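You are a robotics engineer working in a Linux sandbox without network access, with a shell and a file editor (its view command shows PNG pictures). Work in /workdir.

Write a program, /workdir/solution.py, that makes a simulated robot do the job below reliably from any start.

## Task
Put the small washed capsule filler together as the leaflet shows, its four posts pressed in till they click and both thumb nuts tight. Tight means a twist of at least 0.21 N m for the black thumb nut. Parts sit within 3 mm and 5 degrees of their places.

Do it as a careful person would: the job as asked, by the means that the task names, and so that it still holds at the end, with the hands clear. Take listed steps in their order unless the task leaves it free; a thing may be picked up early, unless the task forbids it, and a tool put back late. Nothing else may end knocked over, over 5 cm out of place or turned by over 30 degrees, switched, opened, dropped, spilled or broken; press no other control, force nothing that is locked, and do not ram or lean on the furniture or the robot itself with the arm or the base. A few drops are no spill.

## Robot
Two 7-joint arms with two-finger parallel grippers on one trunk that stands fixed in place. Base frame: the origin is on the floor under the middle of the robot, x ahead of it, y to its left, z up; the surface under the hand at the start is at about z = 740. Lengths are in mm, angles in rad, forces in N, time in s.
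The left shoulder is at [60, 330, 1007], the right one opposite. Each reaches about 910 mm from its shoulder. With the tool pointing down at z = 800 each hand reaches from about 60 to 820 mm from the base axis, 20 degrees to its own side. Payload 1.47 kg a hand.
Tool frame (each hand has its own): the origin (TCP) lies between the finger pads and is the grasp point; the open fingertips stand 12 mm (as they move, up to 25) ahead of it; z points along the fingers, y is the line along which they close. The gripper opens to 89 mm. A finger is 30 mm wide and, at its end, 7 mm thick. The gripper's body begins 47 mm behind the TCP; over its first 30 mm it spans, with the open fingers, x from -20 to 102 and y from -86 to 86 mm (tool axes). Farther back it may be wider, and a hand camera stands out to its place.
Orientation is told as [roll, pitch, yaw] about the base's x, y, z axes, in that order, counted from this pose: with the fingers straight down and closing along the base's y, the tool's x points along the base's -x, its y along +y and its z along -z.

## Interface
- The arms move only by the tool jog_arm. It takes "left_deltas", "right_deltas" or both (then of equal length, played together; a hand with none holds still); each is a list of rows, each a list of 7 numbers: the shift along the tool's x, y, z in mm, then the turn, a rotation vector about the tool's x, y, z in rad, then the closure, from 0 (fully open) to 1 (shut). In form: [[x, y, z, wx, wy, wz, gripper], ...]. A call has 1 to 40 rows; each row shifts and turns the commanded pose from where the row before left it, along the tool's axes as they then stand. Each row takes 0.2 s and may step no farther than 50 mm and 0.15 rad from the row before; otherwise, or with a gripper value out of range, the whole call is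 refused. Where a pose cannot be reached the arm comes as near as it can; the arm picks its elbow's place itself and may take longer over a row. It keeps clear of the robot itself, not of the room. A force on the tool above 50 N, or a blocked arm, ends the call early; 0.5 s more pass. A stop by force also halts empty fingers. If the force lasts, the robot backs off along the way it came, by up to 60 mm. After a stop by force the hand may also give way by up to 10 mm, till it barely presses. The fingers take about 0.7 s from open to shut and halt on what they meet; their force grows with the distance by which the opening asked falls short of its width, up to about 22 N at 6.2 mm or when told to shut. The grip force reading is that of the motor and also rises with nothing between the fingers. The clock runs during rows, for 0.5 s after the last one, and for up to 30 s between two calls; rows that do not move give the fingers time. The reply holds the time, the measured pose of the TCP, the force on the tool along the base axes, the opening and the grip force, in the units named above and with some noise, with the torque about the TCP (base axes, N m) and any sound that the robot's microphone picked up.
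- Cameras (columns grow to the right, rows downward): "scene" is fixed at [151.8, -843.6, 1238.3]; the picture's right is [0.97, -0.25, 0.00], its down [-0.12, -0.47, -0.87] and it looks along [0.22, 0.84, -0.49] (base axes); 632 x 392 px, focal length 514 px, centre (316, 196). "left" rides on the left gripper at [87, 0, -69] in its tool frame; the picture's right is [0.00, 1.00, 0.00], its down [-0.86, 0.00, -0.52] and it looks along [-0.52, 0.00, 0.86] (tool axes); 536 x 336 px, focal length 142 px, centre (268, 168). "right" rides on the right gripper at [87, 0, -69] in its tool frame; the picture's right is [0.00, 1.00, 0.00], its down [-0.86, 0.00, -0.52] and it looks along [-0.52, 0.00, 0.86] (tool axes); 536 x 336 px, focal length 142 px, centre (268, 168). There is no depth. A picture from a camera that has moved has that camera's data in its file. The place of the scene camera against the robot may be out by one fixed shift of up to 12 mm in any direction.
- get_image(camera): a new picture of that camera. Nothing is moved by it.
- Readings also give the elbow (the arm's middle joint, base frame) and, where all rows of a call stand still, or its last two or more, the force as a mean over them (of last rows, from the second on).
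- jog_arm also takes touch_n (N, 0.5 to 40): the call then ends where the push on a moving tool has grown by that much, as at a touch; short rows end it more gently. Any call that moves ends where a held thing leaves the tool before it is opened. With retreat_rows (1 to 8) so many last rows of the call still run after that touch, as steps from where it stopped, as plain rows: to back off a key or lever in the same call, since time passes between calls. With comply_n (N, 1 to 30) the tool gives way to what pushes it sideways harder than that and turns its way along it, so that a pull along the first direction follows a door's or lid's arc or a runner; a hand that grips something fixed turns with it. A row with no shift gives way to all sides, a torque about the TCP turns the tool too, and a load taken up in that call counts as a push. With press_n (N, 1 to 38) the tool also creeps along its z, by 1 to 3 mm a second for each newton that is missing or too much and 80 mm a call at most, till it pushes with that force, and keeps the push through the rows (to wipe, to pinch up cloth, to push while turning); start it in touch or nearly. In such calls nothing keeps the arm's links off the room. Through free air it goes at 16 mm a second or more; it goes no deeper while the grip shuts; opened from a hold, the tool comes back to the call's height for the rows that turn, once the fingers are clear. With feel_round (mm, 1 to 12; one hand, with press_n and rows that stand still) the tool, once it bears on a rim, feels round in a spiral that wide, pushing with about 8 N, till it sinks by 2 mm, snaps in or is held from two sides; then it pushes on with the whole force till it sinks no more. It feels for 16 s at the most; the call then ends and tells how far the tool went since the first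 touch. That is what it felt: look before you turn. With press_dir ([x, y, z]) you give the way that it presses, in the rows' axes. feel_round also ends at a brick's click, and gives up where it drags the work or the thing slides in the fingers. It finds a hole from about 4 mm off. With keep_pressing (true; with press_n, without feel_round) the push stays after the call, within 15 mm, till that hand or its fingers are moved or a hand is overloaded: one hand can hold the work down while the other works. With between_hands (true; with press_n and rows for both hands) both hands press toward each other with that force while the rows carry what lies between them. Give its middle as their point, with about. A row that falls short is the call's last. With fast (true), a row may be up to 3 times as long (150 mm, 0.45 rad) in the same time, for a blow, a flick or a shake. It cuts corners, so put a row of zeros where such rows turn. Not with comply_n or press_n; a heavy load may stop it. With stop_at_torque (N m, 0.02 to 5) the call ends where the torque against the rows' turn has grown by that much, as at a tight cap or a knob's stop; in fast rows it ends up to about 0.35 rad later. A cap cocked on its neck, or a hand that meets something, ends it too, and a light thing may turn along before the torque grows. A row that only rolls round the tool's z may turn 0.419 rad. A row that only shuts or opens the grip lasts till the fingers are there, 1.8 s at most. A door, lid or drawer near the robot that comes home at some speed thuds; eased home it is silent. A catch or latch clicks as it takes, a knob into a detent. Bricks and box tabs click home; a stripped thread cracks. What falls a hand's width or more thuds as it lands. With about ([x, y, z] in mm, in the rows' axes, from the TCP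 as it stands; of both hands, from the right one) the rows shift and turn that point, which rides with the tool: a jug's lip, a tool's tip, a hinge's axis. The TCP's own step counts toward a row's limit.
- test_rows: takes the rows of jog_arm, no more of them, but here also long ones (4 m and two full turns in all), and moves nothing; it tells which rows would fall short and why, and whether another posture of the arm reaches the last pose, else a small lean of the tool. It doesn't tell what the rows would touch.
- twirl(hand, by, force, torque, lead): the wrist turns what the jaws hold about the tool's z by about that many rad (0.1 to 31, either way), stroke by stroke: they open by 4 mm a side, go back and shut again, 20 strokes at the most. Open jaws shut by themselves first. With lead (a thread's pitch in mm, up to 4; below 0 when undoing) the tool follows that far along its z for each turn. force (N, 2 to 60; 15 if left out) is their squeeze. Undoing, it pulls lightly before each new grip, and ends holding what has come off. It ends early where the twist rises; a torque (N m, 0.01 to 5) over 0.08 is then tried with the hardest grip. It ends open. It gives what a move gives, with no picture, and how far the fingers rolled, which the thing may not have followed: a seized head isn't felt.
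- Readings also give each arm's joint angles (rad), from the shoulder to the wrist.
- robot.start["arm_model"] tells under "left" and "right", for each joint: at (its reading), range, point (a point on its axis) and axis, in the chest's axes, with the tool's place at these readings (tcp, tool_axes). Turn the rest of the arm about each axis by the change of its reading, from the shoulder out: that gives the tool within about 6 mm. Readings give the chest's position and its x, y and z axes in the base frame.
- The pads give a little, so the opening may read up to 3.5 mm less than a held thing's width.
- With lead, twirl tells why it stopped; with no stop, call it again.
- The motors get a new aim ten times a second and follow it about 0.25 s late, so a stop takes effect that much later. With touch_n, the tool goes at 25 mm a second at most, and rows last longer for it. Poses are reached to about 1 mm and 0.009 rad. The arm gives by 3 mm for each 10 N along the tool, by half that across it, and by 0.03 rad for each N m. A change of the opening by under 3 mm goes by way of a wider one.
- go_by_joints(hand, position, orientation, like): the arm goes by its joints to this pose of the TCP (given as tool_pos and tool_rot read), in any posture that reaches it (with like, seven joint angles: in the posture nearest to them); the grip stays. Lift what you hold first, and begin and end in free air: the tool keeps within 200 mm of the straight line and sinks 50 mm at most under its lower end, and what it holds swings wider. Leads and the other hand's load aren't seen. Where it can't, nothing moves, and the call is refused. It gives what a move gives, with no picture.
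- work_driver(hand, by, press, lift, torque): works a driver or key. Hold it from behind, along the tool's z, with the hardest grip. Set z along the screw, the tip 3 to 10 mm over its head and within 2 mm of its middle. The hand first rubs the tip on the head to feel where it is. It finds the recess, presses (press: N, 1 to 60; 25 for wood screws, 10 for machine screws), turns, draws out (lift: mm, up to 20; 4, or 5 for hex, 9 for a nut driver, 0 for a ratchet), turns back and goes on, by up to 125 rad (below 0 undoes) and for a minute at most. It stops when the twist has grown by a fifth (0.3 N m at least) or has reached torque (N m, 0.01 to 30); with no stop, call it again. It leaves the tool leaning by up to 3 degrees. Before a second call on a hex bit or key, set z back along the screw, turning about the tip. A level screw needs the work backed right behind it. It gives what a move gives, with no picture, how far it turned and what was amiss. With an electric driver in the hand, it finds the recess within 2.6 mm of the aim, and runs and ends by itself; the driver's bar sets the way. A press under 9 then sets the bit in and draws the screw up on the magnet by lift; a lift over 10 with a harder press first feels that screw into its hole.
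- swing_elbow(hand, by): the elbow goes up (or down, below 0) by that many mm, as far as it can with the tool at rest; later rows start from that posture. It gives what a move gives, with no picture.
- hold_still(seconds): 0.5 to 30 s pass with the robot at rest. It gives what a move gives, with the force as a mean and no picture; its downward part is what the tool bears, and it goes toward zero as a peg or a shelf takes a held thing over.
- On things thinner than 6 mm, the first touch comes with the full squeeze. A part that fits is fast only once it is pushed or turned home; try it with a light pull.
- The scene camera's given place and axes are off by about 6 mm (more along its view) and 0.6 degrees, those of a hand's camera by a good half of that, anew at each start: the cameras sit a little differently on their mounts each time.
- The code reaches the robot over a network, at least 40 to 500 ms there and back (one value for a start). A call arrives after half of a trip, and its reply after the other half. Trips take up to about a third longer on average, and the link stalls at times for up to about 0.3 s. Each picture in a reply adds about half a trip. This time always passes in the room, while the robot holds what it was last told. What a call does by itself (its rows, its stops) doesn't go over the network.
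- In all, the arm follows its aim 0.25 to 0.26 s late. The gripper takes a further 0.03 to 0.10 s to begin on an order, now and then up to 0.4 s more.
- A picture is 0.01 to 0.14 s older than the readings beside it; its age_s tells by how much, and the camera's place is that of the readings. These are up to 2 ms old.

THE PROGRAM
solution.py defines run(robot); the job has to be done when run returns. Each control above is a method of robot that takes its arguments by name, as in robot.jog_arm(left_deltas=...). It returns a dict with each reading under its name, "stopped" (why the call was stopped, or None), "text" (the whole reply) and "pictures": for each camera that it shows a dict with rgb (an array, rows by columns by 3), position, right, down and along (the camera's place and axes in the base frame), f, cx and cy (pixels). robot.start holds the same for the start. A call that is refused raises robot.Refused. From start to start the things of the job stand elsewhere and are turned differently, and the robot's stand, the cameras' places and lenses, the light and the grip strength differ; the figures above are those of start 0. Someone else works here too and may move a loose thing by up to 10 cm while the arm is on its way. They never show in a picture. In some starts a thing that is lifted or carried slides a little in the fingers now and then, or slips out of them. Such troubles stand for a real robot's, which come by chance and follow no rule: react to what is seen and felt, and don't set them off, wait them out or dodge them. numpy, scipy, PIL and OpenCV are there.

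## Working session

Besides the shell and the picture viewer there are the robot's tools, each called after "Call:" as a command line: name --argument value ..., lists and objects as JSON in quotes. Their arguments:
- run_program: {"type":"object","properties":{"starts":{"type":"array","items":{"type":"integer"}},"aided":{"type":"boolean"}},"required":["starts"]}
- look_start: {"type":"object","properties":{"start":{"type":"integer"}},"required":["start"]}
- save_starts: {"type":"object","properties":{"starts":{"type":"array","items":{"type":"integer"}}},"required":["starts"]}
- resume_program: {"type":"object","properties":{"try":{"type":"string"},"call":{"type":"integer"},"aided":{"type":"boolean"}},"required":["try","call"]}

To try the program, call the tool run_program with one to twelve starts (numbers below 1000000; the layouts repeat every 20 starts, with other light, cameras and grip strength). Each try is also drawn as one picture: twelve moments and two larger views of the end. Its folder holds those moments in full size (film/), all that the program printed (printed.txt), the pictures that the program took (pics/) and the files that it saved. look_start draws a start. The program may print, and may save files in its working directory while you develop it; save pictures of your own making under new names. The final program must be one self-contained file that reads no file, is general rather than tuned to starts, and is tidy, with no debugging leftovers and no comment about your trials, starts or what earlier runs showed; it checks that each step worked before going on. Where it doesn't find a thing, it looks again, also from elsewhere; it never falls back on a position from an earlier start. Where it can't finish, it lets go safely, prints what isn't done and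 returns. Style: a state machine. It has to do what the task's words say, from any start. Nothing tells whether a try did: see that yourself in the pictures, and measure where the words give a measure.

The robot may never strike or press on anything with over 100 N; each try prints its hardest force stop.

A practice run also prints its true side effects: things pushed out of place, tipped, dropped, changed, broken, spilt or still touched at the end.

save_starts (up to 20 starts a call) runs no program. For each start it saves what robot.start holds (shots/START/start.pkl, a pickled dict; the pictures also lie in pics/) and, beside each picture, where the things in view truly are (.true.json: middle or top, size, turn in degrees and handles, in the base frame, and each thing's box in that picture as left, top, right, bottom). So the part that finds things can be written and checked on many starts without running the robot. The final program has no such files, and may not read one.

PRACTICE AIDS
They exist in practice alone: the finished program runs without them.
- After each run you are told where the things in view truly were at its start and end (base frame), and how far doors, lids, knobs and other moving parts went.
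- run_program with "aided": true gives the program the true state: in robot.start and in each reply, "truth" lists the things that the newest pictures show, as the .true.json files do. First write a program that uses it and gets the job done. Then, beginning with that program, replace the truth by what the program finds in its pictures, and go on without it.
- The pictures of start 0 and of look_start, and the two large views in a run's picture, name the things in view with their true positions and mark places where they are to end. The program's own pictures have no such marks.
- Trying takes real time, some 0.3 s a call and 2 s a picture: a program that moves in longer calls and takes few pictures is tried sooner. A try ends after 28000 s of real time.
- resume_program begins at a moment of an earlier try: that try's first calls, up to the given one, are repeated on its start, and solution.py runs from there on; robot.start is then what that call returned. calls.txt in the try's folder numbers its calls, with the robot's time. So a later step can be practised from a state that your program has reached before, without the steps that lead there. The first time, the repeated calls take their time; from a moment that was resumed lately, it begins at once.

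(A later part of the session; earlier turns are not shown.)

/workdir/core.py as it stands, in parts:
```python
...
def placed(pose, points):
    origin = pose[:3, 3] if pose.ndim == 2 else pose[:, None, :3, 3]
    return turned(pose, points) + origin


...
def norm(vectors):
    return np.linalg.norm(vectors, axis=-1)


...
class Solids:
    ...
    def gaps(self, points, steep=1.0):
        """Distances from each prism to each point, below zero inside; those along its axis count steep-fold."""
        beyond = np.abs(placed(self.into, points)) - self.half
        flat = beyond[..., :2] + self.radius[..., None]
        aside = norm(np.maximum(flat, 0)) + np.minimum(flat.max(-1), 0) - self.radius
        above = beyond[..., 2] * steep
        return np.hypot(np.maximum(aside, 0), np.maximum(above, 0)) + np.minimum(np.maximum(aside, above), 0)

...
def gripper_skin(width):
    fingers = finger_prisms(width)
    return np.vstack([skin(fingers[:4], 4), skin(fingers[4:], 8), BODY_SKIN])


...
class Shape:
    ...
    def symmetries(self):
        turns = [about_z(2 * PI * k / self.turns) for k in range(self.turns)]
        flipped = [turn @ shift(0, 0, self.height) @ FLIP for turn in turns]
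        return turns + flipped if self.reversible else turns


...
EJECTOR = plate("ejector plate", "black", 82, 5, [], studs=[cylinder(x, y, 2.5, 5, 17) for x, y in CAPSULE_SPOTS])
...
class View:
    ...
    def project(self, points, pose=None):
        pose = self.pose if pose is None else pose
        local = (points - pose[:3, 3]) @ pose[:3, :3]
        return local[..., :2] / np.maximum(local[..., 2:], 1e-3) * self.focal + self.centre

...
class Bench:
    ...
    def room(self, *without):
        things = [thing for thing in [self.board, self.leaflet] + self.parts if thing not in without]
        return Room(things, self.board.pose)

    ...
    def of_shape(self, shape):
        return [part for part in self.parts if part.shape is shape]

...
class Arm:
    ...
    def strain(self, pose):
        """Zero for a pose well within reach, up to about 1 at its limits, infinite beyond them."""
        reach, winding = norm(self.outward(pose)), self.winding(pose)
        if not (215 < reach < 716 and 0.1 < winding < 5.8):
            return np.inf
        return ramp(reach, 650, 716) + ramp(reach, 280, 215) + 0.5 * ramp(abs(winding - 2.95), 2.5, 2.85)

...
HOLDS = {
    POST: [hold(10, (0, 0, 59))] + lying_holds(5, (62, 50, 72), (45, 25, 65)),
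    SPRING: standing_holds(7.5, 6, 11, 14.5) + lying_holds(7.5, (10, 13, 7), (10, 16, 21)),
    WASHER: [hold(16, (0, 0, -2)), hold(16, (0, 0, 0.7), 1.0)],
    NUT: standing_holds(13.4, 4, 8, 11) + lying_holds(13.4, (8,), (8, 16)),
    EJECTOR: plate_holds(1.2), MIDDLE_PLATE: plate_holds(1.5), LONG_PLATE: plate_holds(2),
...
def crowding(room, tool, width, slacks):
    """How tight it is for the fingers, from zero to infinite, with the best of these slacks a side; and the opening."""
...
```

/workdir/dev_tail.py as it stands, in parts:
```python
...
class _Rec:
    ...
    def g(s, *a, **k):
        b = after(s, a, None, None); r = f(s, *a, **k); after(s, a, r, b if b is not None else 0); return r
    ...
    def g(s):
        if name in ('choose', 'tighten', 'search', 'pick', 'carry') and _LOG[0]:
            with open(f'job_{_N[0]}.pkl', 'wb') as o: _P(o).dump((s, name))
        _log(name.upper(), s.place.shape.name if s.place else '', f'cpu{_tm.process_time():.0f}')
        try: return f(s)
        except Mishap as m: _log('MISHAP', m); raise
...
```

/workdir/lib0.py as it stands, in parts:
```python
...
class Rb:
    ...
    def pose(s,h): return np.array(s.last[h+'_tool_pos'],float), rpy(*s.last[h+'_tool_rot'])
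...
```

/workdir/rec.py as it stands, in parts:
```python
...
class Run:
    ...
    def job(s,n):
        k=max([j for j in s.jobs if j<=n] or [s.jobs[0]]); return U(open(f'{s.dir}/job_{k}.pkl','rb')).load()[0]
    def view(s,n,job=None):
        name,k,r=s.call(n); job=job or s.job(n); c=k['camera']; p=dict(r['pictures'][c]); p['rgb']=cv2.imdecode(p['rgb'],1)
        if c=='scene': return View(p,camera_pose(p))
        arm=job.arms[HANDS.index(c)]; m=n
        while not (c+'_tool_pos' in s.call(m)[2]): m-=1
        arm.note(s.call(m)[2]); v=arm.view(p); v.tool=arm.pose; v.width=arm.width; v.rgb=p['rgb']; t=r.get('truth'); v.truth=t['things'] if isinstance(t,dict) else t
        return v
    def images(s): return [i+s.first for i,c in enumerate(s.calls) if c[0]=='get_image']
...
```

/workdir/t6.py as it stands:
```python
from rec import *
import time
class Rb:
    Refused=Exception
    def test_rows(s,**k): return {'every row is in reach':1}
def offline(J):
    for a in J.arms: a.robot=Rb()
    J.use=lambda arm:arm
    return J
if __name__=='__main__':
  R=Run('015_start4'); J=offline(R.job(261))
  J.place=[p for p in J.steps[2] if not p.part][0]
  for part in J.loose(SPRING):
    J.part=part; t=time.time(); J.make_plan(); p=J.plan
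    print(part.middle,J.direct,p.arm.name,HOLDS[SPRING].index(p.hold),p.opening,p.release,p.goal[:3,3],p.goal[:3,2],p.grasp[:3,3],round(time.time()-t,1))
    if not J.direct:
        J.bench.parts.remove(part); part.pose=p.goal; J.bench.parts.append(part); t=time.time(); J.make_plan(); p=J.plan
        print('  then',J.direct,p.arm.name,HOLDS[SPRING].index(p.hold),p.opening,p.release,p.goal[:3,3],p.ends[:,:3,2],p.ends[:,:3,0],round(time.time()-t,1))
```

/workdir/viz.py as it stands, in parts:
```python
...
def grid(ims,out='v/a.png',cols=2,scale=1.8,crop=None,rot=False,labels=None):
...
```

```bash
cd /workdir; ./L 016_start6 369 520 "zzz" | cut -c1-170 | grep -v "jog .* 1 \[" | head -120
```

```text
[369 496s] load shift [-0.13 0.1 -0.17] [-0.17 0.24 -0.03] long plate m1.50 [432.47 -40.34 875.87] yaw-180.0 tilt0.3 err[-0.53 0.66 -0.13] tt 0 | before err[-0.64 0.78 -0
[369 496s] base [495.73 -39.21 752.] -0.94 moved 0.7 m0.91
[369 496s] SEAT long plate
[370 498s] jog r 2 [493.8 -38.2 891.1] [0. -0. -1.58] F [0. 0.2 -1.4] M 0.01 w 58.1 
[371 499s] jog r 5 {'touch_n': 6.0} [496.4 -39.4 872.4] [0. -0. -1.6] F [-0.5 0.8 -2.] M -0.01 w 58.1 
[378 509s] jog r 28 {'touch_n': 6.0} [496.1 -39.2 830.9] [-0.01 -0.01 -1.58] F [-1. -0.3 0.5] M 0.45 w 58.1 {'stopped': 'row 24 (right hand): TOUCH
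[379 513s] jog r 3 {'press_n': 8.0, 'feel_round': 4} [496.2 -38.9 823.3] [-0.01 -0.01 -1.58] F [-0.6 -0.6 -0.6] M 0.25 w 58.1 {'stopped': 'row 3 (right hand): it sank and
[380 514s] jog r 4 {'touch_n': 6.0} [496.2 -38.9 823.3] [-0.01 -0.01 -1.58] F [0.1 -0.3 0.8] M 0.3 w 58.1 {'stopped': 'row 3 (right hand): TOUCH
[381 521s] jog r 3 {'press_n': 8.0, 'feel_round': 4} [496.1 -38.7 818.1] [0.01 -0.01 -1.58] F [-0.5 -0.3 2.1] M 0.06 w 58.1 {'stopped': 'row 3 (right hand): it sank and b
[382 522s] jog r 1 {'touch_n': 6.0} [496.2 -38.7 818.1] [0.01 -0.01 -1.58] F [-3. -0.1 2.6] M 0.12 w 58.1 
[383 524s] jog r 2 [496. -38.7 818.1] [0.01 -0.01 -1.58] F [0.1 -0.4 0.1] M 0.02 w 66.1 
[384 525s] jog r 5 [495.3 -38.2 857.8] [0.01 -0.01 -1.57] F [0.6 -0.1 0.5] M -0.02 w 66.1 
[385 526s] CHECK long plate
[386 526s] base [496.22 -45.92 752.] -0.21 moved 6.7 m1.20
[386 526s] seen True long plate m1.16 [496.69 -49.22 804.94] yaw-0.7 tilt2.2 err[0.69 -10.22 3.94] tt 0 off [0.46 -3.3 4.24]
[386 526s] MISHAP the long plate is not in its place
[386 526s] >> check: the long plate is not in its place
[386 526s] RECOVER long plate
[386 526s] CHOOSE long plate
[386 526s] APPROACH long plate
[387 526s] plan right direct hold 0 open 72 66 wind [2.15 2.15] goal [496.22 -45.92 794.7]
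[389 528s] jog r 3 [467.3 -135.4 908.2] [0. -0. -1.84] F [-0.1 0.8 -0.2] M 0.01 w 72.0 
[391 530s] jog r 3 [499.2 -44. 872.1] [-0.01 0. -1.57] F [0.2 0.5 0.8] M 0.01 w 72.0 
[392 531s] jog r 4 [495.8 -46.6 843.4] [0. 0. -1.57] F [-0.1 1.3 1.1] M 0.02 w 72.0 
[393 531s] confirm True long plate m1.28 [496.24 -39.02 801.02] yaw-0.5 tilt0.2 err[0.24 -0.02 0.02] tt 0
[394 531s] plan right direct hold 0 open 72 66 wind [2.17 2.15] goal [496.22 -45.92 794.7]
[394 531s] PICK long plate
[395 534s] jog r 2 [496.5 -38.7 836.] [0. 0. -1.58] F [-1.2 -0.3 -0.5] M 0.0 w 72.0 
[396 536s] jog r 6 {'touch_n': 4} [495.6 -40.1 819.2] [0. 0. -1.58] F [0.4 -0.5 -0.1] M 0.0 w 72.0 
[398 538s] jog r 2 [495.9 -39. 818.] [0. 0. -1.58] F [0.4 0.2 0.8] M -0.01 w 57.8 
[399 540s] jog r 4 [495.6 -38.9 846.] [0. 0. -1.58] F [-0.8 0.7 -2.4] M 0.03 w 57.8 
[399 540s] CARRY long plate
[400 541s] jog r 4 [430.5 -45.7 891.7] [0. 0. -1.57] F [0.5 0.6 -2.] M -0.04 w 57.8 
[401 541s] load shift [-0.24 0.13 -0.14] [-0.2 0. -0.] long plate m1.59 [430.68 -45.97 874.86] yaw179.9 tilt0.4 err[0.68 0.03 -0.14] tt 0 | before err[0.55 0.27 -0.28] tt
[401 541s] base [496.35 -39.97 752.] -0.41 moved 6.0 m0.87
[401 541s] SEAT long plate
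[402 543s] jog r 2 [496.9 -39.8 889.9] [-0. 0. -1.58] F [-0.2 -0.1 -0.9] M -0.03 w 57.8 
[403 544s] jog r 5 {'touch_n': 6.0} [497.1 -40. 872.3] [-0. 0. -1.58] F [0.5 0.2 -1.6] M -0.06 w 57.8 
[405 551s] jog r 28 {'touch_n': 6.0} [495.5 -39.2 822.9] [0. -0.01 -1.58] F [0.4 0.1 0.5] M 0.02 w 57.8 {'stopped': 'row 27 (right hand): TOUCH
[406 560s] jog r 3 {'press_n': 8.0, 'feel_round': 4} [493.6 -41.9 817.7] [0.01 0.02 -1.59] F [0.7 -0.3 0.3] M -0.01 w 57.8 {'stopped': 'row 3 (right hand): it sank and be
[407 560s] jog r 1 {'touch_n': 6.0} [493.6 -41.9 817.7] [0.01 0.02 -1.59] F [-0.2 -0.4 -0.4] M 0.07 w 57.8 
[408 562s] jog r 2 [493.7 -41.7 816.6] [0.01 0.02 -1.59] F [-0.2 0.1 -0.4] M 0.01 w 66.0 
[409 563s] jog r 5 [493.5 -41.4 856.3] [0.01 0.02 -1.59] F [0.6 0.2 -0.3] M 0.01 w 66.0 
[410 564s] CHECK long plate
[411 564s] base [494.91 -41.29 752.] -1.12 moved 2.0 m1.29
[411 564s] seen True long plate m1.29 [494.08 -41.75 801.47] yaw-1.0 tilt0.1 err[0.08 0.25 0.47] tt 0 off [-0.82 -0.46 0.77]
[411 564s] >> long plate in place
[411 564s] CHOOSE long plate
[411 564s] APPROACH washer
[412 564s] plan right direct hold 0 open 30 24 wind [2.11 2.24] goal [492.71 -153.26 811.5]
[414 568s] jog r 8 [471.3 -294.1 878.1] [-0. 0. -1.84] F [0.1 -0.9 0.] M -0.03 w 39.8 
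[415 569s] jog r 6 [468.6 -292.2 806.] [-0. -0. -1.83] F [0.5 0.2 0.5] M 0.01 w 39.8 
[417 571s] jog r 5 [497.9 -205.6 850.] [0.01 0. -1.83] F [0.2 -0.3 0.9] M 0.0 w 39.8 
[418 571s] confirm True washer m1.14 [496.91 -204.83 760.8] yaw-0.0 tilt0.0 err[-0.09 0.17 -0.2] tt 0
[419 571s] plan right direct hold 0 open 30 24 wind [2.11 2.24] goal [492.71 -153.26 811.5]
[419 571s] PICK washer
[420 574s] jog r 4 [497.3 -204.3 794.] [-0.01 0. -1.84] F [-0.2 -0.7 1.2] M 0.0 w 30.2 
[421 575s] jog r 4 {'touch_n': 4} [495.5 -204.4 782.2] [0. 0. -1.84] F [-0.5 -0.2 0.5] M 0.0 w 30.2 
[423 577s] jog r 2 [501.9 -205.8 787.6] [0.01 0.01 -1.84] F [4.5 -0.6 5.7] M 0.0 w 1.5 
[424 579s] jog r 2 [502.1 -205.9 787.7] [0.02 0.01 -1.83] F [0.3 0. 0.1] M 0.01 w 30.0 
[424 579s] MISHAP the fingers did not get hold of the washer
[424 579s] >> pick: the fingers did not get hold of the washer
[424 579s] RECOVER washer
[425 580s] jog r 4 [498.2 -204.5 807.7] [0.01 0. -1.83] F [0.9 -0.5 0.4] M 0.02 w 30.0 
[426 581s] CHOOSE washer
[426 581s] APPROACH washer
[427 581s] plan right direct hold 0 open 30 24 wind [1.59 1.72] goal [492.71 -153.26 811.5]
[429 583s] jog r 4 [495.3 -298.1 836.3] [0.01 -0. -1.57] F [0.3 -0.9 -0.1] M 0.0 w 40.1 
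[430 584s] jog r 3 [492.1 -296.4 811.3] [-0. 0. -1.57] F [0.6 0.5 -0.6] M 0.0 w 40.1 
[432 586s] jog r 3 [497.1 -203.9 838.4] [0. -0. -1.31] F [0.3 0.3 -0.8] M -0.02 w 40.1 
[433 586s] cand washer m0.38 [497.37 -204.72 763.32] yaw25.4 tilt0.1 err[-3.63 1.28 4.32] tt 70
[433 586s] confirm False washer m1.14 [496.91 -204.83 760.8] yaw-0.0 tilt0.0 err[-4.09 1.17 1.8] tt 70
[433 586s] >> the washer is no longer where it was
[433 586s] CHOOSE washer
[433 586s] SEARCH washer
[435 589s] jog r 6 [453.3 -357.6 858.7] [0. 0. -1.57] F [0.7 -0.2 -0.3] M -0.02 w 40.1 
[438 592s] jog r 4 [478.6 -235.3 859.] [-0. 0. -1.31] F [0.2 0.1 0.] M 0.0 w 40.1 
[439 592s] cand washer m0.82 [495.96 -201.31 764.48] yaw10.0 tilt0.0 err[-5.04 4.69 5.48] tt 70
[439 592s] cand washer m0.65 [447.64 -202.17 764.26] yaw-9.5 tilt0.0 
[439 592s] cand washer m0.55 [446.63 -322.97 764.27] yaw2.3 tilt0.0 
[439 592s] cand washer m0.50 [395.77 -283.9 774.37] yaw0.1 tilt0.1 
[439 592s] CHOOSE washer
[439 592s] APPROACH washer
[440 592s] plan right direct hold 0 open 30 24 wind [1.6 1.72] goal [492.71 -153.26 811.5]
[442 597s] jog r 2 [491.8 -292.4 810.8] [0. -0. -1.57] F [-0.6 -0.3 0.1] M 0.0 w 40.1 
[444 598s] jog r 3 [496.4 -202.1 849.6] [0. 0. -1.32] F [0.2 -0.6 0.1] M -0.02 w 40.1 
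[445 598s] cand washer m0.41 [496.75 -205.33 763.16] yaw7.4 tilt0.1 err[-4.25 0.67 4.16] tt 70
[445 598s] confirm False washer m0.82 [495.96 -201.31 764.48] yaw10.0 tilt0.0 err[-5.04 4.69 5.48] tt 70
[445 598s] >> the washer is no longer where it was
[445 598s] CHOOSE washer
[445 598s] SEARCH washer
[447 601s] jog r 4 [452. -355.5 859.1] [-0. 0.01 -1.57] F [-0.5 -0.5 -0.5] M 0.0 w 40.1 
[450 603s] jog r 4 [475.4 -227.9 859.7] [-0. -0. -1.31] F [0.9 1.6 -0.5] M 0.04 w 40.1 
[451 603s] cand washer m0.82 [496.1 -200.05 764.49] yaw8.2 tilt0.0 err[-4.9 5.95 5.49] tt 70
[451 603s] cand washer m0.61 [447.01 -202.15 764.27] yaw-4.8 tilt0.1 
[451 603s] cand washer m0.56 [446.55 -322.6 764.18] yaw9.6 tilt0.1 
[451 603s] cand washer m0.53 [395.69 -324.24 773.74] yaw3.0 tilt0.0 
[451 603s] CHOOSE washer
[451 603s] APPROACH washer
[452 603s] plan right direct hold 0 open 30 24 wind [1.6 1.72] goal [492.71 -153.26 811.5]
[454 608s] jog r 3 [494.5 -289.6 812.1] [0. 0. -1.57] F [0.4 0.3 0.3] M 0.0 w 40.1 
[456 610s] jog r 3 [495.4 -201.9 847.9] [0. 0. -1.31] F [-0.6 -0.5 -0.3] M -0.01 w 40.1 
[457 610s] cand washer m0.40 [497.74 -205.72 762.98] yaw3.3 tilt0.1 err[-3.26 0.28 3.98] tt 70
[457 610s] confirm False washer m0.82 [496.1 -200.05 764.49] yaw8.2 tilt0.0 err[-4.9 5.95 5.49] tt 70
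[457 610s] >> the washer is no longer where it was
[457 610s] CHOOSE washer
[457 610s] SEARCH washer
[459 612s] jog r 4 [452.7 -350. 859.5] [0. -0. -1.57] F [0.2 0.2 -0.3] M 0.04 w 40.1 
[462 614s] jog r 4 [477.9 -231.6 862.1] [-0. 0. -1.31] F [0.4 -0.7 -0.4] M 0.01 w 40.1 
[463 614s] cand washer m0.68 [495.89 -200.01 764.83] yaw0.0 tilt0.0 err[-5.11 5.99 5.83] tt 70
[463 614s] cand washer m0.59 [447.27 -204.21 763.59] yaw-20.3 tilt0.0 
[463 614s] cand washer m0.59 [447.03 -322.04 764.3] yaw4.1 tilt0.0 
[463 614s] cand washer m0.53 [395.88 -324.84 774.41] yaw1.5 tilt0.1 
[463 614s] CHOOSE washer
[463 614s] APPROACH washer
[464 614s] plan right direct hold 0 open 30 24 wind [1.6 1.72] goal [492.71 -153.26 811.5]
[466 619s] jog r 2 [494.1 -293.5 809.8] [0. 0.01 -1.57] F [0.7 -0.1 -0.3] M 0.0 w 40.1 
[468 621s] jog r 3 [492. -198.8 848.9] [0. -0. -1.3] F [-0.4 -0.5 -0.4] M -0.01 w 40.1 
[469 621s] cand washer m0.37 [497.1 -203.81 763.34] yaw-13.0 tilt0.2 err[-3.9 2.19 4.34] tt 70
[469 621s] confirm False washer m0.68 [495.89 -200.01 764.83] yaw0.0 tilt0.0 err[-5.11 5.99 5.83] tt 70
```

```bash
cd /workdir; ./L 016_start6 419 425; echo; grep -n "PICK washer" runs/016_start*/log.txt | cut -c1-80; ./L 016_start4 0 999 | grep -A32 -m1 "PICK washer" | cut -c1-170
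```

```text
[419 571s] plan right direct hold 0 open 30 24 wind [2.11 2.24] goal [492.71 -153.26 811.5]
[419 571s] PICK washer
[420 574s] jog r 4 [497.3 -204.3 794.] [-0.01 0. -1.84] F [-0.2 -0.7 1.2] M 0.0 w 30.2 
[421 575s] jog r 4 {'touch_n': 4} [495.5 -204.4 782.2] [0. 0. -1.84] F [-0.5 -0.2 0.5] M 0.0 w 30.2 
[422 576s] jog r 1 [496.6 -204.6 783.4] [0.01 0. -1.84] F [0.5 1.2 -0.1] M -0.03 w 30.2 
[423 577s] jog r 2 [501.9 -205.8 787.6] [0.01 0.01 -1.84] F [4.5 -0.6 5.7] M 0.0 w 1.5 
[424 579s] jog r 2 [502.1 -205.9 787.7] [0.02 0.01 -1.83] F [0.3 0. 0.1] M 0.01 w 30.0 
[424 579s] MISHAP the fingers did not get hold of the washer
[424 579s] >> pick: the fingers did not get hold of the washer
[424 579s] RECOVER washer
[425 580s] jog r 4 [498.2 -204.5 807.7] [0.01 0. -1.83] F [0.9 -0.5 0.4] M 0.02 w 30.0 

runs/016_start4/log.txt:412:[383 477s] PICK washer cpu97
runs/016_start4/log.txt:443:[407 508s] PICK washer cpu99
runs/016_start6/log.txt:461:[419 571s] PICK washer cpu104
runs/016_start9/log.txt:391:[359 488s] PICK washer cpu106
runs/016_start9/log.txt:426:[384 524s] PICK washer cpu111
[383 477s] PICK washer
[384 480s] jog l 5 [546.3 -55.2 795.2] [0. 0. 1.31] F [0.2 -0.3 -1.1] M -0.01 w 30.2 
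[385 481s] jog l 5 {'touch_n': 4} [547.4 -55. 783.2] [0. 0. 1.31] F [0.4 -0.3 -0.1] M 0.02 w 30.2 
[386 482s] jog l 2 [547.4 -55.1 783.5] [0. 0. 1.31] F [0.4 -0.6 0.] M 0.0 w 15.2 
[387 484s] jog l 4 [548. -54.2 809.8] [0. 0. 1.31] F [0.2 0. -0.7] M 0.02 w 15.2 
[387 484s] CARRY washer
[388 486s] jog l 9 [543.5 224.8 883.3] [-0. -0. 1.83] F [0.2 0.1 1.5] M 0.0 w 15.2 
[389 487s] jog l 2 [545.8 223.6 876.5] [0. 0. 1.83] F [0.4 0.5 0.3] M 0.03 w 15.2 
[390 487s] load shift [0. 0. 0.] [0. 0. 0.] washer m0.30 [546.08 223.66 853.58] yaw104.8 tilt0.9 err[0.08 -0.34 -1.42] tt 11 | before err[-0.17 -0.52 -1.2] tt 11
[390 487s] base [544.73 110. 752.] -0.65 moved 2.0 m1.13
[390 487s] SEAT washer
[391 489s] jog l 1 [546. 220.7 868.5] [0. 0. 1.83] F [-0.2 0.3 0.3] M 0.02 w 15.2 
[392 490s] jog l 5 {'touch_n': 3} [546.7 222.7 847.6] [0. 0. 1.82] F [0. 0.5 0.2] M 0.01 w 15.2 
[393 491s] jog l 1 [545.8 222. 849.8] [0. 0. 1.82] F [0.2 -0.5 -0.1] M -0.02 w 15.2 
[394 492s] jog l 8 {'touch_n': 3} [546.2 222.3 846.1] [0. 0. 1.82] F [-0.6 -0.6 -0.2] M 0.02 w 15.2 {'stopped': 'row 4 (left hand): TOUCH
[395 496s] jog l 3 {'press_n': 5, 'feel_round': 4} [545.7 222.4 832.] [0. 0.01 1.82] F [0.4 0.1 1.5] M -0.03 w 15.2 {'stopped': 'row 3 (left hand): it sank and bears agai
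[396 498s] jog l 2 [545.5 222.4 831.8] [0. 0.01 1.82] F [-0.2 0.6 1.8] M 0.02 w 23.7 
[397 499s] jog l 5 [545. 221.8 873.] [0. 0.01 1.82] F [-0.5 0.7 -0.6] M 0.01 w 23.8 
[398 500s] jog l 1 [545. 222.4 893.4] [0. 0.01 1.82] F [-0.2 -0.1 -0.3] M 0.02 w 23.8 
[398 500s] CHECK washer
[399 500s] base [544.63 110.11 752.] -0.35 moved 0.1 m1.11
[399 500s] seen True washer m1.12 [545.7 221.7 809.29] yaw-0.4 tilt0.1 err[-0.3 -0.3 1.29] tt 0 off [0.38 -0.41 1.79]
[399 500s] >> washer in place
[399 500s] CHOOSE washer
[399 500s] APPROACH washer
[400 500s] plan left direct hold 0 open 30 24 wind [2.03 1.9] goal [543.94 -1.89 811.5]
[402 503s] jog l 8 [473.5 -50.5 881.9] [-0. -0.01 2.62] F [0.4 0.2 -0.5] M -0.03 w 40.0 
[403 505s] jog l 6 [468.8 -53.4 814.9] [0. 0. 2.62] F [-0.1 0.4 0.2] M 0.0 w 40.0 
[405 508s] jog l 10 [546.7 -94. 814.1] [0.01 0. 1.31] F [-0.4 -0.2 0.3] M -0.04 w 40.0 
[406 508s] confirm True washer m1.19 [546.79 -95.02 760.8] yaw-0.0 tilt0.0 err[-0.21 -0.02 -0.2] tt 0
[407 508s] plan left direct hold 0 open 30 24 wind [2.03 1.9] goal [543.94 -1.89 811.5]
[407 508s] PICK washer
[408 510s] jog l 2 [547.6 -95.8 795.5] [-0.01 -0. 1.31] F [0.4 0.8 0.] M -0.01 w 29.9 
```

```bash
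cd /workdir; ./L 016_start9 0 999 | grep -A75 -m1 "PICK washer" | cut -c1-170
```

```text
[359 488s] PICK washer
[360 490s] jog r 5 [447. -205.5 792.9] [0. -0. -1.83] F [-1. -0.7 -0.4] M 0.01 w 29.4 
[361 491s] jog r 1 [447.3 -205.7 795.3] [0. -0. -1.83] F [-0.4 0.1 0.] M 0.01 w 29.4 
[362 492s] jog r 1 [446.3 -205.4 795.4] [0. -0. -1.83] F [0.2 0.3 -0.3] M -0.03 w 29.4 
[363 494s] jog r 5 {'touch_n': 4} [446.6 -204.8 782.5] [0. 0.01 -1.84] F [-0.4 -0.2 -0.9] M 0.02 w 29.4 
[364 495s] jog r 2 [446.5 -204.7 782.5] [0. 0.01 -1.84] F [0.2 0.3 0.4] M -0.02 w 15.8 
[365 496s] jog r 4 [446.8 -204.9 808.7] [0. 0.01 -1.84] F [0. -0.2 -0.1] M -0.03 w 15.8 
[365 496s] CARRY washer
[366 499s] jog r 9 [444.5 -154.5 869.4] [-0.01 0. -1.84] F [0.1 1.1 0.8] M 0.03 w 15.8 
[367 499s] load shift [0. 0. 0.] [0. 0. 0.] washer m0.46 [443.53 -153.43 834.45] yaw-105.2 tilt1.0 err[-1.47 0.57 -13.55] tt 2 | before err[-0.72 -0.9 -0.3] tt 2
[367 499s] base [447.22 -44.79 752.] -2.08 moved 2.6 m0.64
[367 499s] SEAT washer
[368 500s] jog r 3 [443.5 -156.7 867.] [0. 0. -1.87] F [-0.3 -0.7 0.3] M 0.01 w 15.8 
[369 502s] jog r 5 {'touch_n': 3} [442.9 -156.1 848.5] [0. 0. -1.87] F [-0.4 -0.3 -0.3] M 0.0 w 15.8 
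[370 503s] jog r 8 {'touch_n': 3} [443. -156. 845.3] [0. 0. -1.87] F [0.5 -0.1 0.1] M -0.03 w 15.3 {'stopped': 'row 4 (right hand): TOUCH
[371 511s] jog r 3 {'press_n': 5, 'feel_round': 4} [441.3 -158.3 839.7] [0. -0.01 -1.88] F [-0.5 -0.4 -0.5] M 0.01 w 14.8 {'stopped': 'row 3 (right hand): it sank and bea
[372 512s] jog r 3 {'touch_n': 3} [441.6 -158.2 839.6] [0. -0.01 -1.88] F [0.5 -0.4 1.2] M 0.0 w 14.8 {'stopped': 'row 2 (right hand): TOUCH
[373 516s] jog r 3 {'press_n': 5, 'feel_round': 4} [440.5 -159.4 832.3] [0. -0. -1.87] F [-1.1 -0.5 1.6] M 0.0 w 14.8 {'stopped': 'row 3 (right hand): it sank and bears a
[374 517s] jog r 2 [440.5 -159.4 832.3] [0. -0. -1.87] F [0.1 0.2 -0.3] M 0.0 w 23.4 
[375 519s] jog r 5 [440.3 -159.2 871.9] [0. -0. -1.87] F [-0.2 -0.4 0.] M -0.01 w 23.4 
[376 519s] jog r 1 [440.3 -159. 882.1] [0. -0. -1.87] F [-0.3 -0.3 -0.8] M 0.0 w 23.4 
[376 519s] CHECK washer
[377 519s] base [448. -40.55 752.] -1.76 moved 4.3 m0.76
[377 519s] seen True washer m0.70 [442.8 -154.52 819.07] yaw-2.2 tilt0.5 err[2.8 7.48 11.07] tt 0 off [-1.76 -2.02 11.57]
[377 519s] MISHAP the washer is not in its place
[377 519s] >> check: the washer is not in its place
[377 519s] RECOVER washer
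[377 519s] CHOOSE washer
[377 519s] APPROACH washer
[378 519s] plan right direct hold 1 open 30 24 wind [2.27 2.3] goal [444.56 -152.5 811.5]
[380 522s] jog r 3 [400. -225.9 860.5] [0. 0. -2.09] F [0.7 -0.6 0.1] M -0.03 w 39.4 
[382 524s] jog r 3 [444. -151.7 879.4] [-0. 0. -1.84] F [-0.9 0.2 -0.9] M 0.06 w 39.4 
[383 524s] cand washer m0.89 [439.84 -162.16 807.85] yaw-7.3 tilt0.1 err[-0.16 -0.16 -0.15] tt 0
[383 524s] confirm True washer m0.89 [439.84 -162.16 807.85] yaw-7.3 tilt0.1 err[-0.16 -0.16 -0.15] tt 0
[384 524s] plan right direct hold 1 open 30 24 wind [2.51 2.56] goal [444.56 -152.5 811.5]
[384 524s] PICK washer
[385 529s] jog r 5 [439.6 -162.6 841.7] [-0. -0. -2.09] F [-1.1 0.5 -0.1] M 0.01 w 29.5 
[386 531s] jog r 3 {'touch_n': 4} [440.5 -161.4 832.5] [0.01 0. -2.1] F [0.8 -0.1 0.8] M -0.01 w 29.5 
[387 532s] jog r 1 [440.2 -162.4 832.3] [-0. 0. -2.1] F [-0.3 -0.1 0.5] M -0.02 w 29.5 
[388 533s] jog r 2 [439.9 -162. 832.6] [-0. 0. -2.1] F [-1. 2. 0.6] M 0.0 w 7.8 
[389 534s] jog r 2 [439.9 -162.1 832.5] [-0. 0. -2.1] F [-0.7 0.2 0.] M -0.04 w 30.2 
[389 534s] MISHAP the fingers did not get hold of the washer
[389 534s] >> pick: the fingers did not get hold of the washer
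[389 534s] RECOVER washer
[390 536s] jog r 4 [440.2 -161.6 862.] [-0. 0. -2.1] F [0. 0.8 0.8] M -0.01 w 30.2 
[391 536s] jog r 1 [439.9 -162.6 861.9] [-0. 0. -2.1] F [0.2 0.1 0.] M 0.02 w 30.2 
[391 536s] CHOOSE washer
[391 536s] APPROACH washer
[392 536s] plan right direct hold 1 open 30 24 wind [2.51 2.56] goal [444.56 -152.5 811.5]
[394 538s] jog r 3 [395.4 -234.9 860.5] [-0. 0. -2.1] F [0. 0.4 0.] M 0.0 w 39.9 
[396 540s] jog r 3 [439.4 -161.6 864.] [0. -0.01 -2.09] F [0. 0. 0.5] M -0.02 w 39.9 
[397 540s] cand washer m1.15 [449.49 -162.77 770.52] yaw48.4 tilt0.2 
[397 540s] confirm True washer m1.15 [449.49 -162.77 770.52] yaw48.4 tilt0.2 
[397 540s] MISHAP the washer cannot be taken as it lies
[397 540s] >> approach: the washer cannot be taken as it lies
[397 540s] RECOVER washer
[397 540s] CHOOSE washer
[397 540s] APPROACH washer
[397 540s] MISHAP the washer cannot be taken as it lies
[397 540s] >> approach: the washer cannot be taken as it lies
[397 540s] RECOVER washer
[397 540s] CHOOSE washer
[397 540s] APPROACH washer
[397 540s] MISHAP the washer cannot be taken as it lies
[397 540s] >> approach: the washer cannot be taken as it lies
[397 540s] RECOVER washer
[397 540s] GIVE_UP washer
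[397 540s] WITHDRAW washer
[398 572s] jog r 10 [328.2 -481.7 1019.1] [0. -0. -0.9] F [0. -1.1 0.2] M -0.04 w 88.7 
[398 572s] >> not done: washer, washer, thumb nut, thumb nut, middle plate, capping plate, guard frame, scraper card, tamper, tightening
```

```bash
cd /workdir; export OMP_NUM_THREADS=1; cat viz.py; sed -n 1,40p off.py; cat > t8.py <<'E'
from rec import *
ims=[]
def crop(v,p,r=28,s=6):
    u=v.project(np.array(p,float)).round().astype(int); im=cv2.copyMakeBorder(v.rgb,r,r,r,r,cv2.BORDER_CONSTANT)
    return cv2.resize(im[u[1]:u[1]+2*r,u[0]:u[0]+2*r],None,fx=s,fy=s,interpolation=cv2.INTER_CUBIC)
R=Run('016_start6')
for n in [416,418,431,433,436,439]:
    v=R.view(n); ims.append(crop(v,(497,-205,760))); print(n,v.eye)
R=Run('016_start4')
for n in [404,406]:
    v=R.view(n); ims.append(crop(v,(547,-55,760))); print(n,v.eye)
grid(ims,'v/a.png',4,1)
E
python3 t8.py
```

```text
import numpy as np, pickle
from PIL import Image, ImageDraw
def grid(ims,out='v/a.png',cols=2,scale=1.8,crop=None,rot=False,labels=None):
    L=[]
    for i,a in enumerate(ims):
        im=a if isinstance(a,Image.Image) else Image.fromarray(np.clip(a,0,255).astype('uint8'))
        im=im.convert('RGB')
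        if crop: im=im.crop(crop)
        if rot: im=im.rotate(180)
        im=im.resize((int(im.width*scale),int(im.height*scale)),Image.BICUBIC)
        if labels: ImageDraw.Draw(im).text((3,3),str(labels[i]),fill=(255,0,255))
        L.append(im)
    w=max(i.width for i in L);h=max(i.height for i in L)
    W=Image.new('RGB',(w*cols,h*((len(L)+cols-1)//cols)))
    for i,im in enumerate(L): W.paste(im,((i%cols)*w,(i//cols)*h))
    W.save('/workdir/'+out)
import cv2
def proj(p,X):
    d=np.asarray(X,float)-p['position']; z=d@p['along']
    return np.stack([p['cx']+p['f']*(d@p['right'])/z-0.5,p['cy']+p['f']*(d@p['down'])/z-0.5],-1)
def ortho(p,c,half,z,res=0.25):
    xs=c[0]+np.arange(half[0],-half[0],-res); ys=c[1]+np.arange(half[1],-half[1],-res)
    X,Y=np.meshgrid(xs,ys,indexing='ij'); uv=proj(p,np.stack([X,Y,np.full_like(X,z)],-1)).astype('float32')
    return cv2.remap(p['rgb'],uv[...,0],uv[...,1],cv2.INTER_CUBIC)
def plane(p,o,a,b,ra,rb,res=0.4,gamma=1.0,step=10):
    A=np.arange(*ra,res);B=np.arange(*rb,res); X=np.array(o,float)+A[None,:,None]*np.array(a,float)+B[::-1,None,None]*np.array(b,float)
    uv=proj(p,X).astype('float32'); im=cv2.remap(p['rgb'],uv[...,0],uv[...,1],cv2.INTER_CUBIC); im=(255*(im/255.)**gamma).astype('uint8')
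    im=Image.fromarray(im); d=ImageDraw.Draw(im)
    for x in range(int(np.ceil(ra[0]/step))*step,ra[1],step):
        for y in range(int(np.ceil(rb[0]/step))*step,rb[1],step):
            u,v=(x-ra[0])/res,(rb[1]-y)/res-1; d.rectangle([u,v,u+1,v+1],fill=(255,0,255))
            if x==int(np.ceil(ra[0]/step))*step and y%(2*step)==0: d.text((u+2,v-5),str(y),fill=(255,0,0))
            if y==int(np.ceil(rb[0]/step))*step and x%(2*step)==0: d.text((u-6,v-12),str(x),fill=(255,0,0))
    return im
def fixed(p,M,h):
    from scipy.spatial.transform import Rotation as Rot
    OFF={'left':np.array([-.83,.47,.15]),'right':np.array([-1.02,-.55,-.62])}
    A=np.stack([p['right'],p['down'],p['along']],1); m=M[h+'6']; q=dict(p); q['position']=p['position']+A@m[:3]-OFF[h]
    q['right'],q['down'],q['along']=(A@Rot.from_rotvec(m[3:]).as_matrix()).T; return q
# offline helpers
import pickle, time, numpy as np, cv2
from core import *
from viz import grid
np.set_printoptions(suppress=True,linewidth=200,precision=2)
def T(tool):
    m=np.eye(4); m[:3,3]=tool[0]; m[:3,:3]=tool[1]; return m
def load(s,run='012'):
    P=pickle.load(open(f'/workdir/runs/{run}_start{s}/P.pkl','rb')); out=[]
    for p in P:
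        t=T(p['tool']); v=View(p,camera_pose(p),[(q,t) for q in finger_prisms(p['w'])+PALM]); v.tool=t; v.hand=p['hand']; v.tag=p['tag']; v.truth=p['truth']; out.append(v)
    return out
def truths(V):
    D={}
    for v in V:
        for t in v.truth or []: D[(t['name'],tuple(t['centre']))]=t
    return list(D.values())
def draw(view,items,others=(),scale=3,crop=None,gamma=1):
    im=cv2.resize(np.clip(255*(view.image/255)**gamma,0,255).astype('uint8'),None,fx=scale,fy=scale,interpolation=cv2.INTER_CUBIC); allp=[]
    for shape,pose in items:
        oth=[q for s,p in list(items)+list(others) if p is not pose for q in s.at(p)]
        for s in sights_of(shape,pose,[view],oth):
            px,n=view.project_edges(placed(pose,s.points),turned(pose,s.ways)); allp.append(px)
            for a,b in zip(px,n):
                t=np.array([-b[1],b[0]])*.5
                cv2.line(im,tuple(np.round(((a-t+.5)*scale-.5)*16).astype(int).tolist()),tuple(np.round(((a+t+.5)*scale-.5)*16).astype(int).tolist()),(255,0,255),1,cv2.LINE_AA,4)
    if crop is not None:
        c=view.project(placed(items[0][1],items[0][0].middle)); c=((c+.5)*scale).astype(int); h=np.array(np.broadcast_to(crop,2))*scale
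        im=cv2.copyMakeBorder(im,h[1]*2,h[1]*2,h[0]*2,h[0]*2,cv2.BORDER_CONSTANT); c=np.clip(c+2*h,h,np.array(im.shape[1::-1])-h); im=im[c[1]-h[1]:c[1]+h[1],c[0]-h[0]:c[0]+h[0]]
    return im
def cal(s):
    V=load(s); M=pickle.load(open('/workdir/mounts.pkl','rb'))
    for v in V: v.pose=v.tool@M[s,v.hand]
    o=np.array([t for t in truths(V) if t['name']=='long hole plate'][0]['centre'])
    return V,shift(*(o+[100,0,-30]))
import json,glob
def start_views(s):
    st=pickle.load(open(f'/workdir/shots/{s}/start.pkl','rb')); V=[]
    for c,p in st['pictures'].items():
        bl=[]
416 [ 495.42 -204.05  878.3 ]
418 [ 524.44 -117.61  922.6 ]
431 [ 495.63 -204.54  883.88]
433 [ 476.4  -114.2   910.81]Traceback (most recent call last):
  File "/workdir/t8.py", line 8, in <module>
    v=R.view(n); ims.append(crop(v,(497,-205,760))); print(n,v.eye)
                            ~~~~^^^^^^^^^^^^^^^^^^
  File "/workdir/t8.py", line 5, in crop
    return cv2.resize(im[u[1]:u[1]+2*r,u[0]:u[0]+2*r],None,fx=s,fy=s,interpolation=cv2.INTER_CUBIC)
           ~~~~~~~~~~^^^^^^^^^^^^^^^^^^^^^^^^^^^^^^^^^^^^^^^^^^^^^^^^^^^^^^^^^^^^^^^^^^^^^^^^^^^^^^
cv2.error: OpenCV(4.12.0) /io/opencv/modules/imgproc/src/resize.cpp:4208: error: (-215:Assertion failed) !ssize.empty() in function 'resize'
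```

```bash
cd /workdir; export OMP_NUM_THREADS=1; cat >> rec.py <<'E'
def crop(v,p,r=28,s=6,gamma=1):
    u=np.clip(v.project(np.array(p,float)).round().astype(int),0,np.array(v.rgb.shape[1::-1])); im=cv2.copyMakeBorder(v.rgb,r,r,r,r,cv2.BORDER_CONSTANT)
    return 255*(cv2.resize(im[u[1]:u[1]+2*r,u[0]:u[0]+2*r],None,fx=s,fy=s,interpolation=cv2.INTER_CUBIC)/255)**gamma
E
cat > t8.py <<'E'
from rec import *
ims=[]
R=Run('016_start6')
for n in [416,418,431,433]:
    v=R.view(n); ims.append(crop(v,(497,-205,760),22,7)); print(n,v.eye)
R=Run('016_start4')
for n in R.images():
    if 375<n<410:
        v=R.view(n); print(n,v.eye)
        if n in (380,382,404,406): ims.append(crop(v,(547,-55,760),22,7)); 
grid(ims,'v/a.png',4,1)
E
python3 t8.py
```

```text
416 [ 495.42 -204.05  878.3 ]
418 [ 524.44 -117.61  922.6 ]
431 [ 495.63 -204.54  883.88]
433 [ 476.4  -114.2   910.81]
380 [546.23 -55.57 880.34]
382 [ 525.04 -138.72  914.91]
390 [569.09 139.32 943.79]
399 [567.69 138.45 961.29]
404 [545.27 -95.66 882.27]
406 [ 525.07 -178.86  881.2 ]
```

View /workdir/v/a.png

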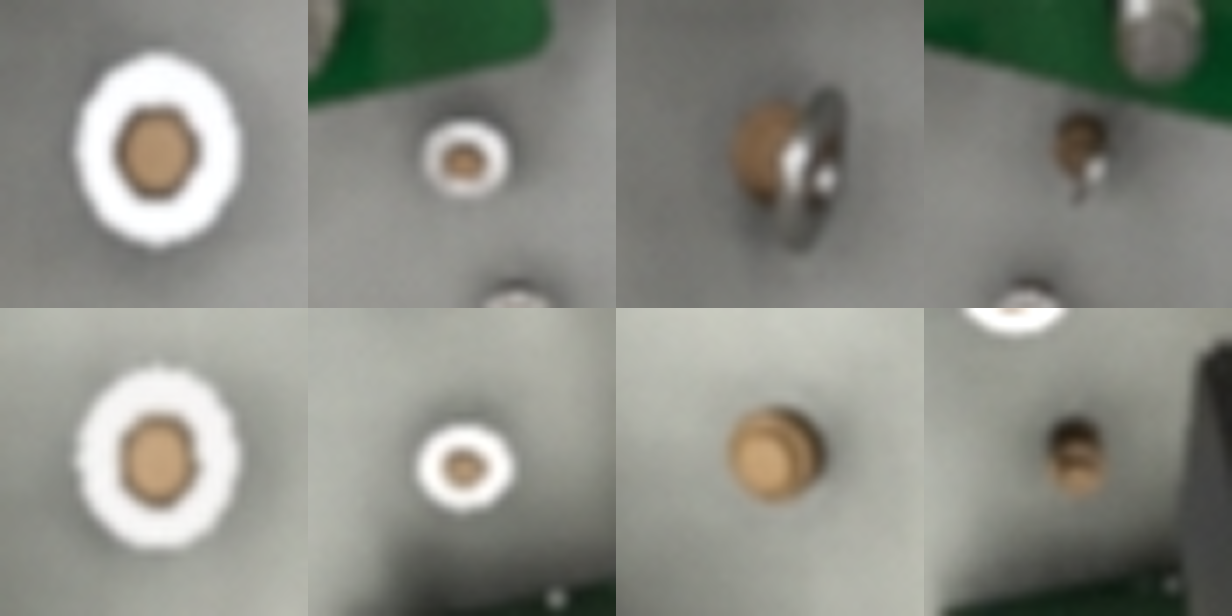

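```bash
cd /workdir; export OMP_NUM_THREADS=1; cat > t8.py <<'E'
from t6 import *
R=Run('016_start0'); J=offline(R.job(203))
part=J.bench.of_shape(EJECTOR)[0]; room=J.bench.room(part)
for way in HOLDS[EJECTOR]:
    for sym in EJECTOR.symmetries():
        tool=part.pose@sym@way.grip
        pts=placed(tool,gripper_skin(way.width)); g=room.solids.gaps(pts,steep=4); i,j=np.unravel_index(g.argmin(),g.shape)
        print(tool[:3,3],[round(a.strain(tool),2) for a in J.arms],crowding(room,tool,way.width,(7,4,2.7)),round(g.min(),1),room.solids.items[i][0],pts[j])
print(part.pose)
v=[R.view(n) for n in R.images() if 33<n<79]
v=sorted(v,key=lambda v:norm(v.eye-part.middle))[:2]
grid([crop(x,part.middle,90,3) for x in v],'v/a.png',2,1)
E
python3 t8.py
```

```text
[537.85 312.42 773.01] [np.float64(0.0), inf] (inf, 58) 0.3 Prism(x=0, y=0, half_x=160, half_y=315, low=0, high=12.0, radius=0.0) [543.39 280.05 752.07]
[537.85 312.42 773.01] [inf, inf] (inf, 58) 0.3 Prism(x=0, y=0, half_x=160, half_y=315, low=0, high=12.0, radius=0.0) [543.39 280.05 752.07]
[551.2  308.23 773.  ] [np.float64(0.0), inf] (inf, 58) 0.3 Prism(x=0, y=0, half_x=160, half_y=315, low=0, high=12.0, radius=0.0) [542.44 280.35 752.07]
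[524.49 316.62 773.02] [inf, inf] (inf, 58) 0.3 Prism(x=0, y=0, half_x=160, half_y=315, low=0, high=12.0, radius=0.0) [530.03 284.25 752.08]
[524.49 316.62 773.02] [np.float64(0.0), inf] (inf, 58) 0.3 Prism(x=0, y=0, half_x=160, half_y=315, low=0, high=12.0, radius=0.0) [530.03 284.25 752.08]
[551.2  308.23 773.  ] [inf, inf] (inf, 58) 0.3 Prism(x=0, y=0, half_x=160, half_y=315, low=0, high=12.0, radius=0.0) [542.44 280.35 752.07]
[564.56 304.03 772.99] [np.float64(0.0), inf] (inf, 58) 0.3 Prism(x=0, y=0, half_x=160, half_y=315, low=0, high=12.0, radius=0.0) [541.48 280.65 752.07]
[511.13 320.81 773.03] [inf, inf] (inf, 58) 0.4 Prism(x=0, y=0, half_x=160, half_y=315, low=0, high=12.0, radius=0.0) [516.68 288.44 752.09]
[511.13 320.81 773.03] [np.float64(0.0), inf] (inf, 58) 0.4 Prism(x=0, y=0, half_x=160, half_y=315, low=0, high=12.0, radius=0.0) [516.68 288.44 752.09]
[564.56 304.03 772.99] [inf, inf] (inf, 58) 0.3 Prism(x=0, y=0, half_x=160, half_y=315, low=0, high=12.0, radius=0.0) [541.48 280.65 752.07]
[[  0.3   -0.95   0.   537.76]
 [  0.95   0.3    0.01 312.2 ]
 [ -0.01   0.     1.   750.58]
 [  0.     0.     0.     1.  ]]
```

View /workdir/v/a.png

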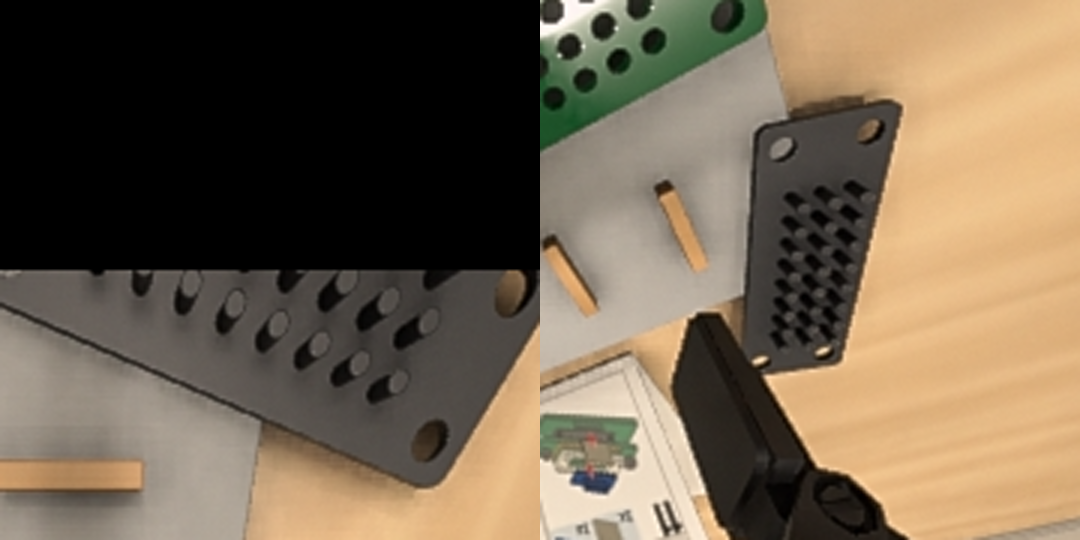

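```bash
cd /workdir; ./L 016_start4 420 999 "jog" | cut -c1-150 | head -120
```

```text
[425 529s] CHECK washer
[426 529s] base [545.05 111.24 752.] 0.03 moved 2.0 m1.18
[426 529s] seen True washer m0.72 [545.51 -0.2 805.9] yaw-0.2 tilt0.2 err[0.51 1.8 -2.1] tt 0 off [0.41 0.57 -1.6]
[426 529s] >> washer in place
[426 529s] CHOOSE washer
[426 529s] APPROACH thumb nut
[427 529s] plan left direct hold 0 open 40.8 34.8 wind [1.09 1.] goal [544.99 223.24 815.]
[432 534s] cand thumb nut m0.90 [298.73 -130.79 748.95] yaw4.9 tilt0.0 
[432 534s] confirm True thumb nut m0.91 [298.76 -130.8 748.89] yaw23.5 tilt0.0 
[433 534s] plan left direct hold 0 open 40.8 34.8 wind [1.09 1.] goal [544.99 223.24 815.]
[433 534s] PICK thumb nut
[438 542s] CARRY thumb nut
[440 546s] load shift [0. 0. 0.] [0. 0. 0.] thumb nut m0.70 [545.96 223.75 862.14] yaw45.2 tilt2.2 | before 
[446 550s] base [552.04 124.56 752.] -179.6 moved 15.0 m0.72
[446 550s] SEAT thumb nut
[458 576s] CHECK thumb nut
[465 580s] base [545.69 110.17 752.] -0.41 moved 15.7 m0.87
[471 589s] seen False thumb nut m0.10 [548.44 226.33 819.31] yaw-0.8 tilt0.5 off [1.96 4.16 -3.69]
[471 589s] MISHAP the thumb nut is not in its place
[471 589s] >> check: the thumb nut is not in its place
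[471 589s] RECOVER thumb nut
[471 589s] CHOOSE thumb nut
[471 589s] APPROACH thumb nut
[472 589s] plan left direct hold 0 open 40.8 34.8 wind [4.67 4.66] goal [546.48 222.17 815.]
[477 593s] cand thumb nut m0.29 [555.38 210.91 829.87] yaw-7.0 tilt0.3 
[477 593s] confirm False thumb nut m0.00 [546.48 222.17 823.] yaw-0.4 tilt0.0 
[477 593s] >> the thumb nut is no longer where it was
[477 593s] CHOOSE thumb nut
[477 593s] SEARCH thumb nut
[484 601s] cand thumb nut m0.67 [480.1 293.99 788.31] yaw91.5 tilt89.9 
[484 601s] cand thumb nut m0.54 [494.44 256.52 783.33] yaw17.3 tilt90.1 
[484 601s] cand thumb nut m0.43 [467.72 312.29 781.96] yaw-1.0 tilt0.1 
[484 601s] cand thumb nut m0.40 [531.39 236.56 783.8] yaw84.8 tilt90.1 
[490 609s] cand thumb nut m0.42 [471.15 294.74 781.78] yaw-7.6 tilt0.3 
[490 609s] confirm False thumb nut m0.67 [480.1 293.99 788.31] yaw91.5 tilt89.9 
[496 615s] cand thumb nut m0.23 [487.56 268.47 782.79] yaw2.9 tilt0.1 
[496 615s] confirm False thumb nut m0.54 [494.44 256.52 783.33] yaw17.3 tilt90.1 
[509 630s] cand thumb nut m1.21 [553.52 14.01 815.36] yaw-2.9 tilt0.1 err[-0.48 0.01 0.36] tt 0
[509 630s] cand thumb nut m1.14 [764.86 191.46 789.06] yaw141.3 tilt89.5 
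[509 630s] cand thumb nut m0.74 [714.21 36.95 764.91] yaw105.7 tilt90.0 
[509 630s] cand thumb nut m0.71 [725.81 128.64 786.5] yaw22.3 tilt90.0 
[509 630s] CHOOSE thumb nut
[509 630s] APPROACH thumb nut
[510 630s] plan left direct hold 0 open 32.2 34.8 wind [4.5 4.4] goal [546.48 222.17 815.]
[515 641s] cand thumb nut m0.98 [554.06 13.88 814.95] yaw-0.6 tilt0.0 
[515 641s] confirm True thumb nut m0.98 [554.06 13.88 814.95] yaw-0.6 tilt0.0 
[516 641s] plan left direct hold 0 open 32.2 34.8 wind [4.5 4.4] goal [546.48 222.17 815.]
[516 641s] PICK thumb nut
[522 651s] CARRY thumb nut
[524 653s] load shift [0. 0. 0.] [0. 0. 0.] thumb nut m0.70 [546.67 220.22 860.86] yaw-120.2 tilt0.8 | before 
[524 653s] base [544.64 109.37 752.] -0.48 moved 1.3 m1.23
[524 653s] SEAT thumb nut
[534 676s] MISHAP the thumb nut does not find its way
[534 676s] >> seat: the thumb nut does not find its way
[534 676s] RECOVER thumb nut
[536 677s] CARRY thumb nut
[538 678s] load shift [0. 0. 0.] [0. 0. 0.] thumb nut m0.68 [545.74 221.68 854.95] yaw-120.6 tilt2.0 | before 
[538 678s] base [538.95 114.66 752.] 2.03 moved 7.8 m1.32
[538 678s] SEAT thumb nut
[544 703s] MISHAP the thumb nut does not find its way
[544 703s] >> seat: the thumb nut does not find its way
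[544 703s] RECOVER thumb nut
[546 705s] CARRY thumb nut
[548 706s] load shift [0. 0. 0.] [0. 0. 0.] thumb nut m0.69 [535.12 226.93 854.86] yaw-118.0 tilt1.5 | before 
[548 706s] base [535.97 116.03 752.] 4.14 moved 3.3 m1.22
[548 706s] SEAT thumb nut
[553 728s] MISHAP the thumb nut does not find its way
[553 728s] >> seat: the thumb nut does not find its way
[553 728s] RECOVER thumb nut
[555 730s] GIVE_UP thumb nut
[555 730s] SET_DOWN thumb nut
[562 744s] CHOOSE thumb nut
[562 744s] GIVE_UP thumb nut
[562 744s] WITHDRAW thumb nut
[563 747s] >> not done: thumb nut, thumb nut, middle plate, capping plate, guard frame, scraper card, tamper, tightening
```

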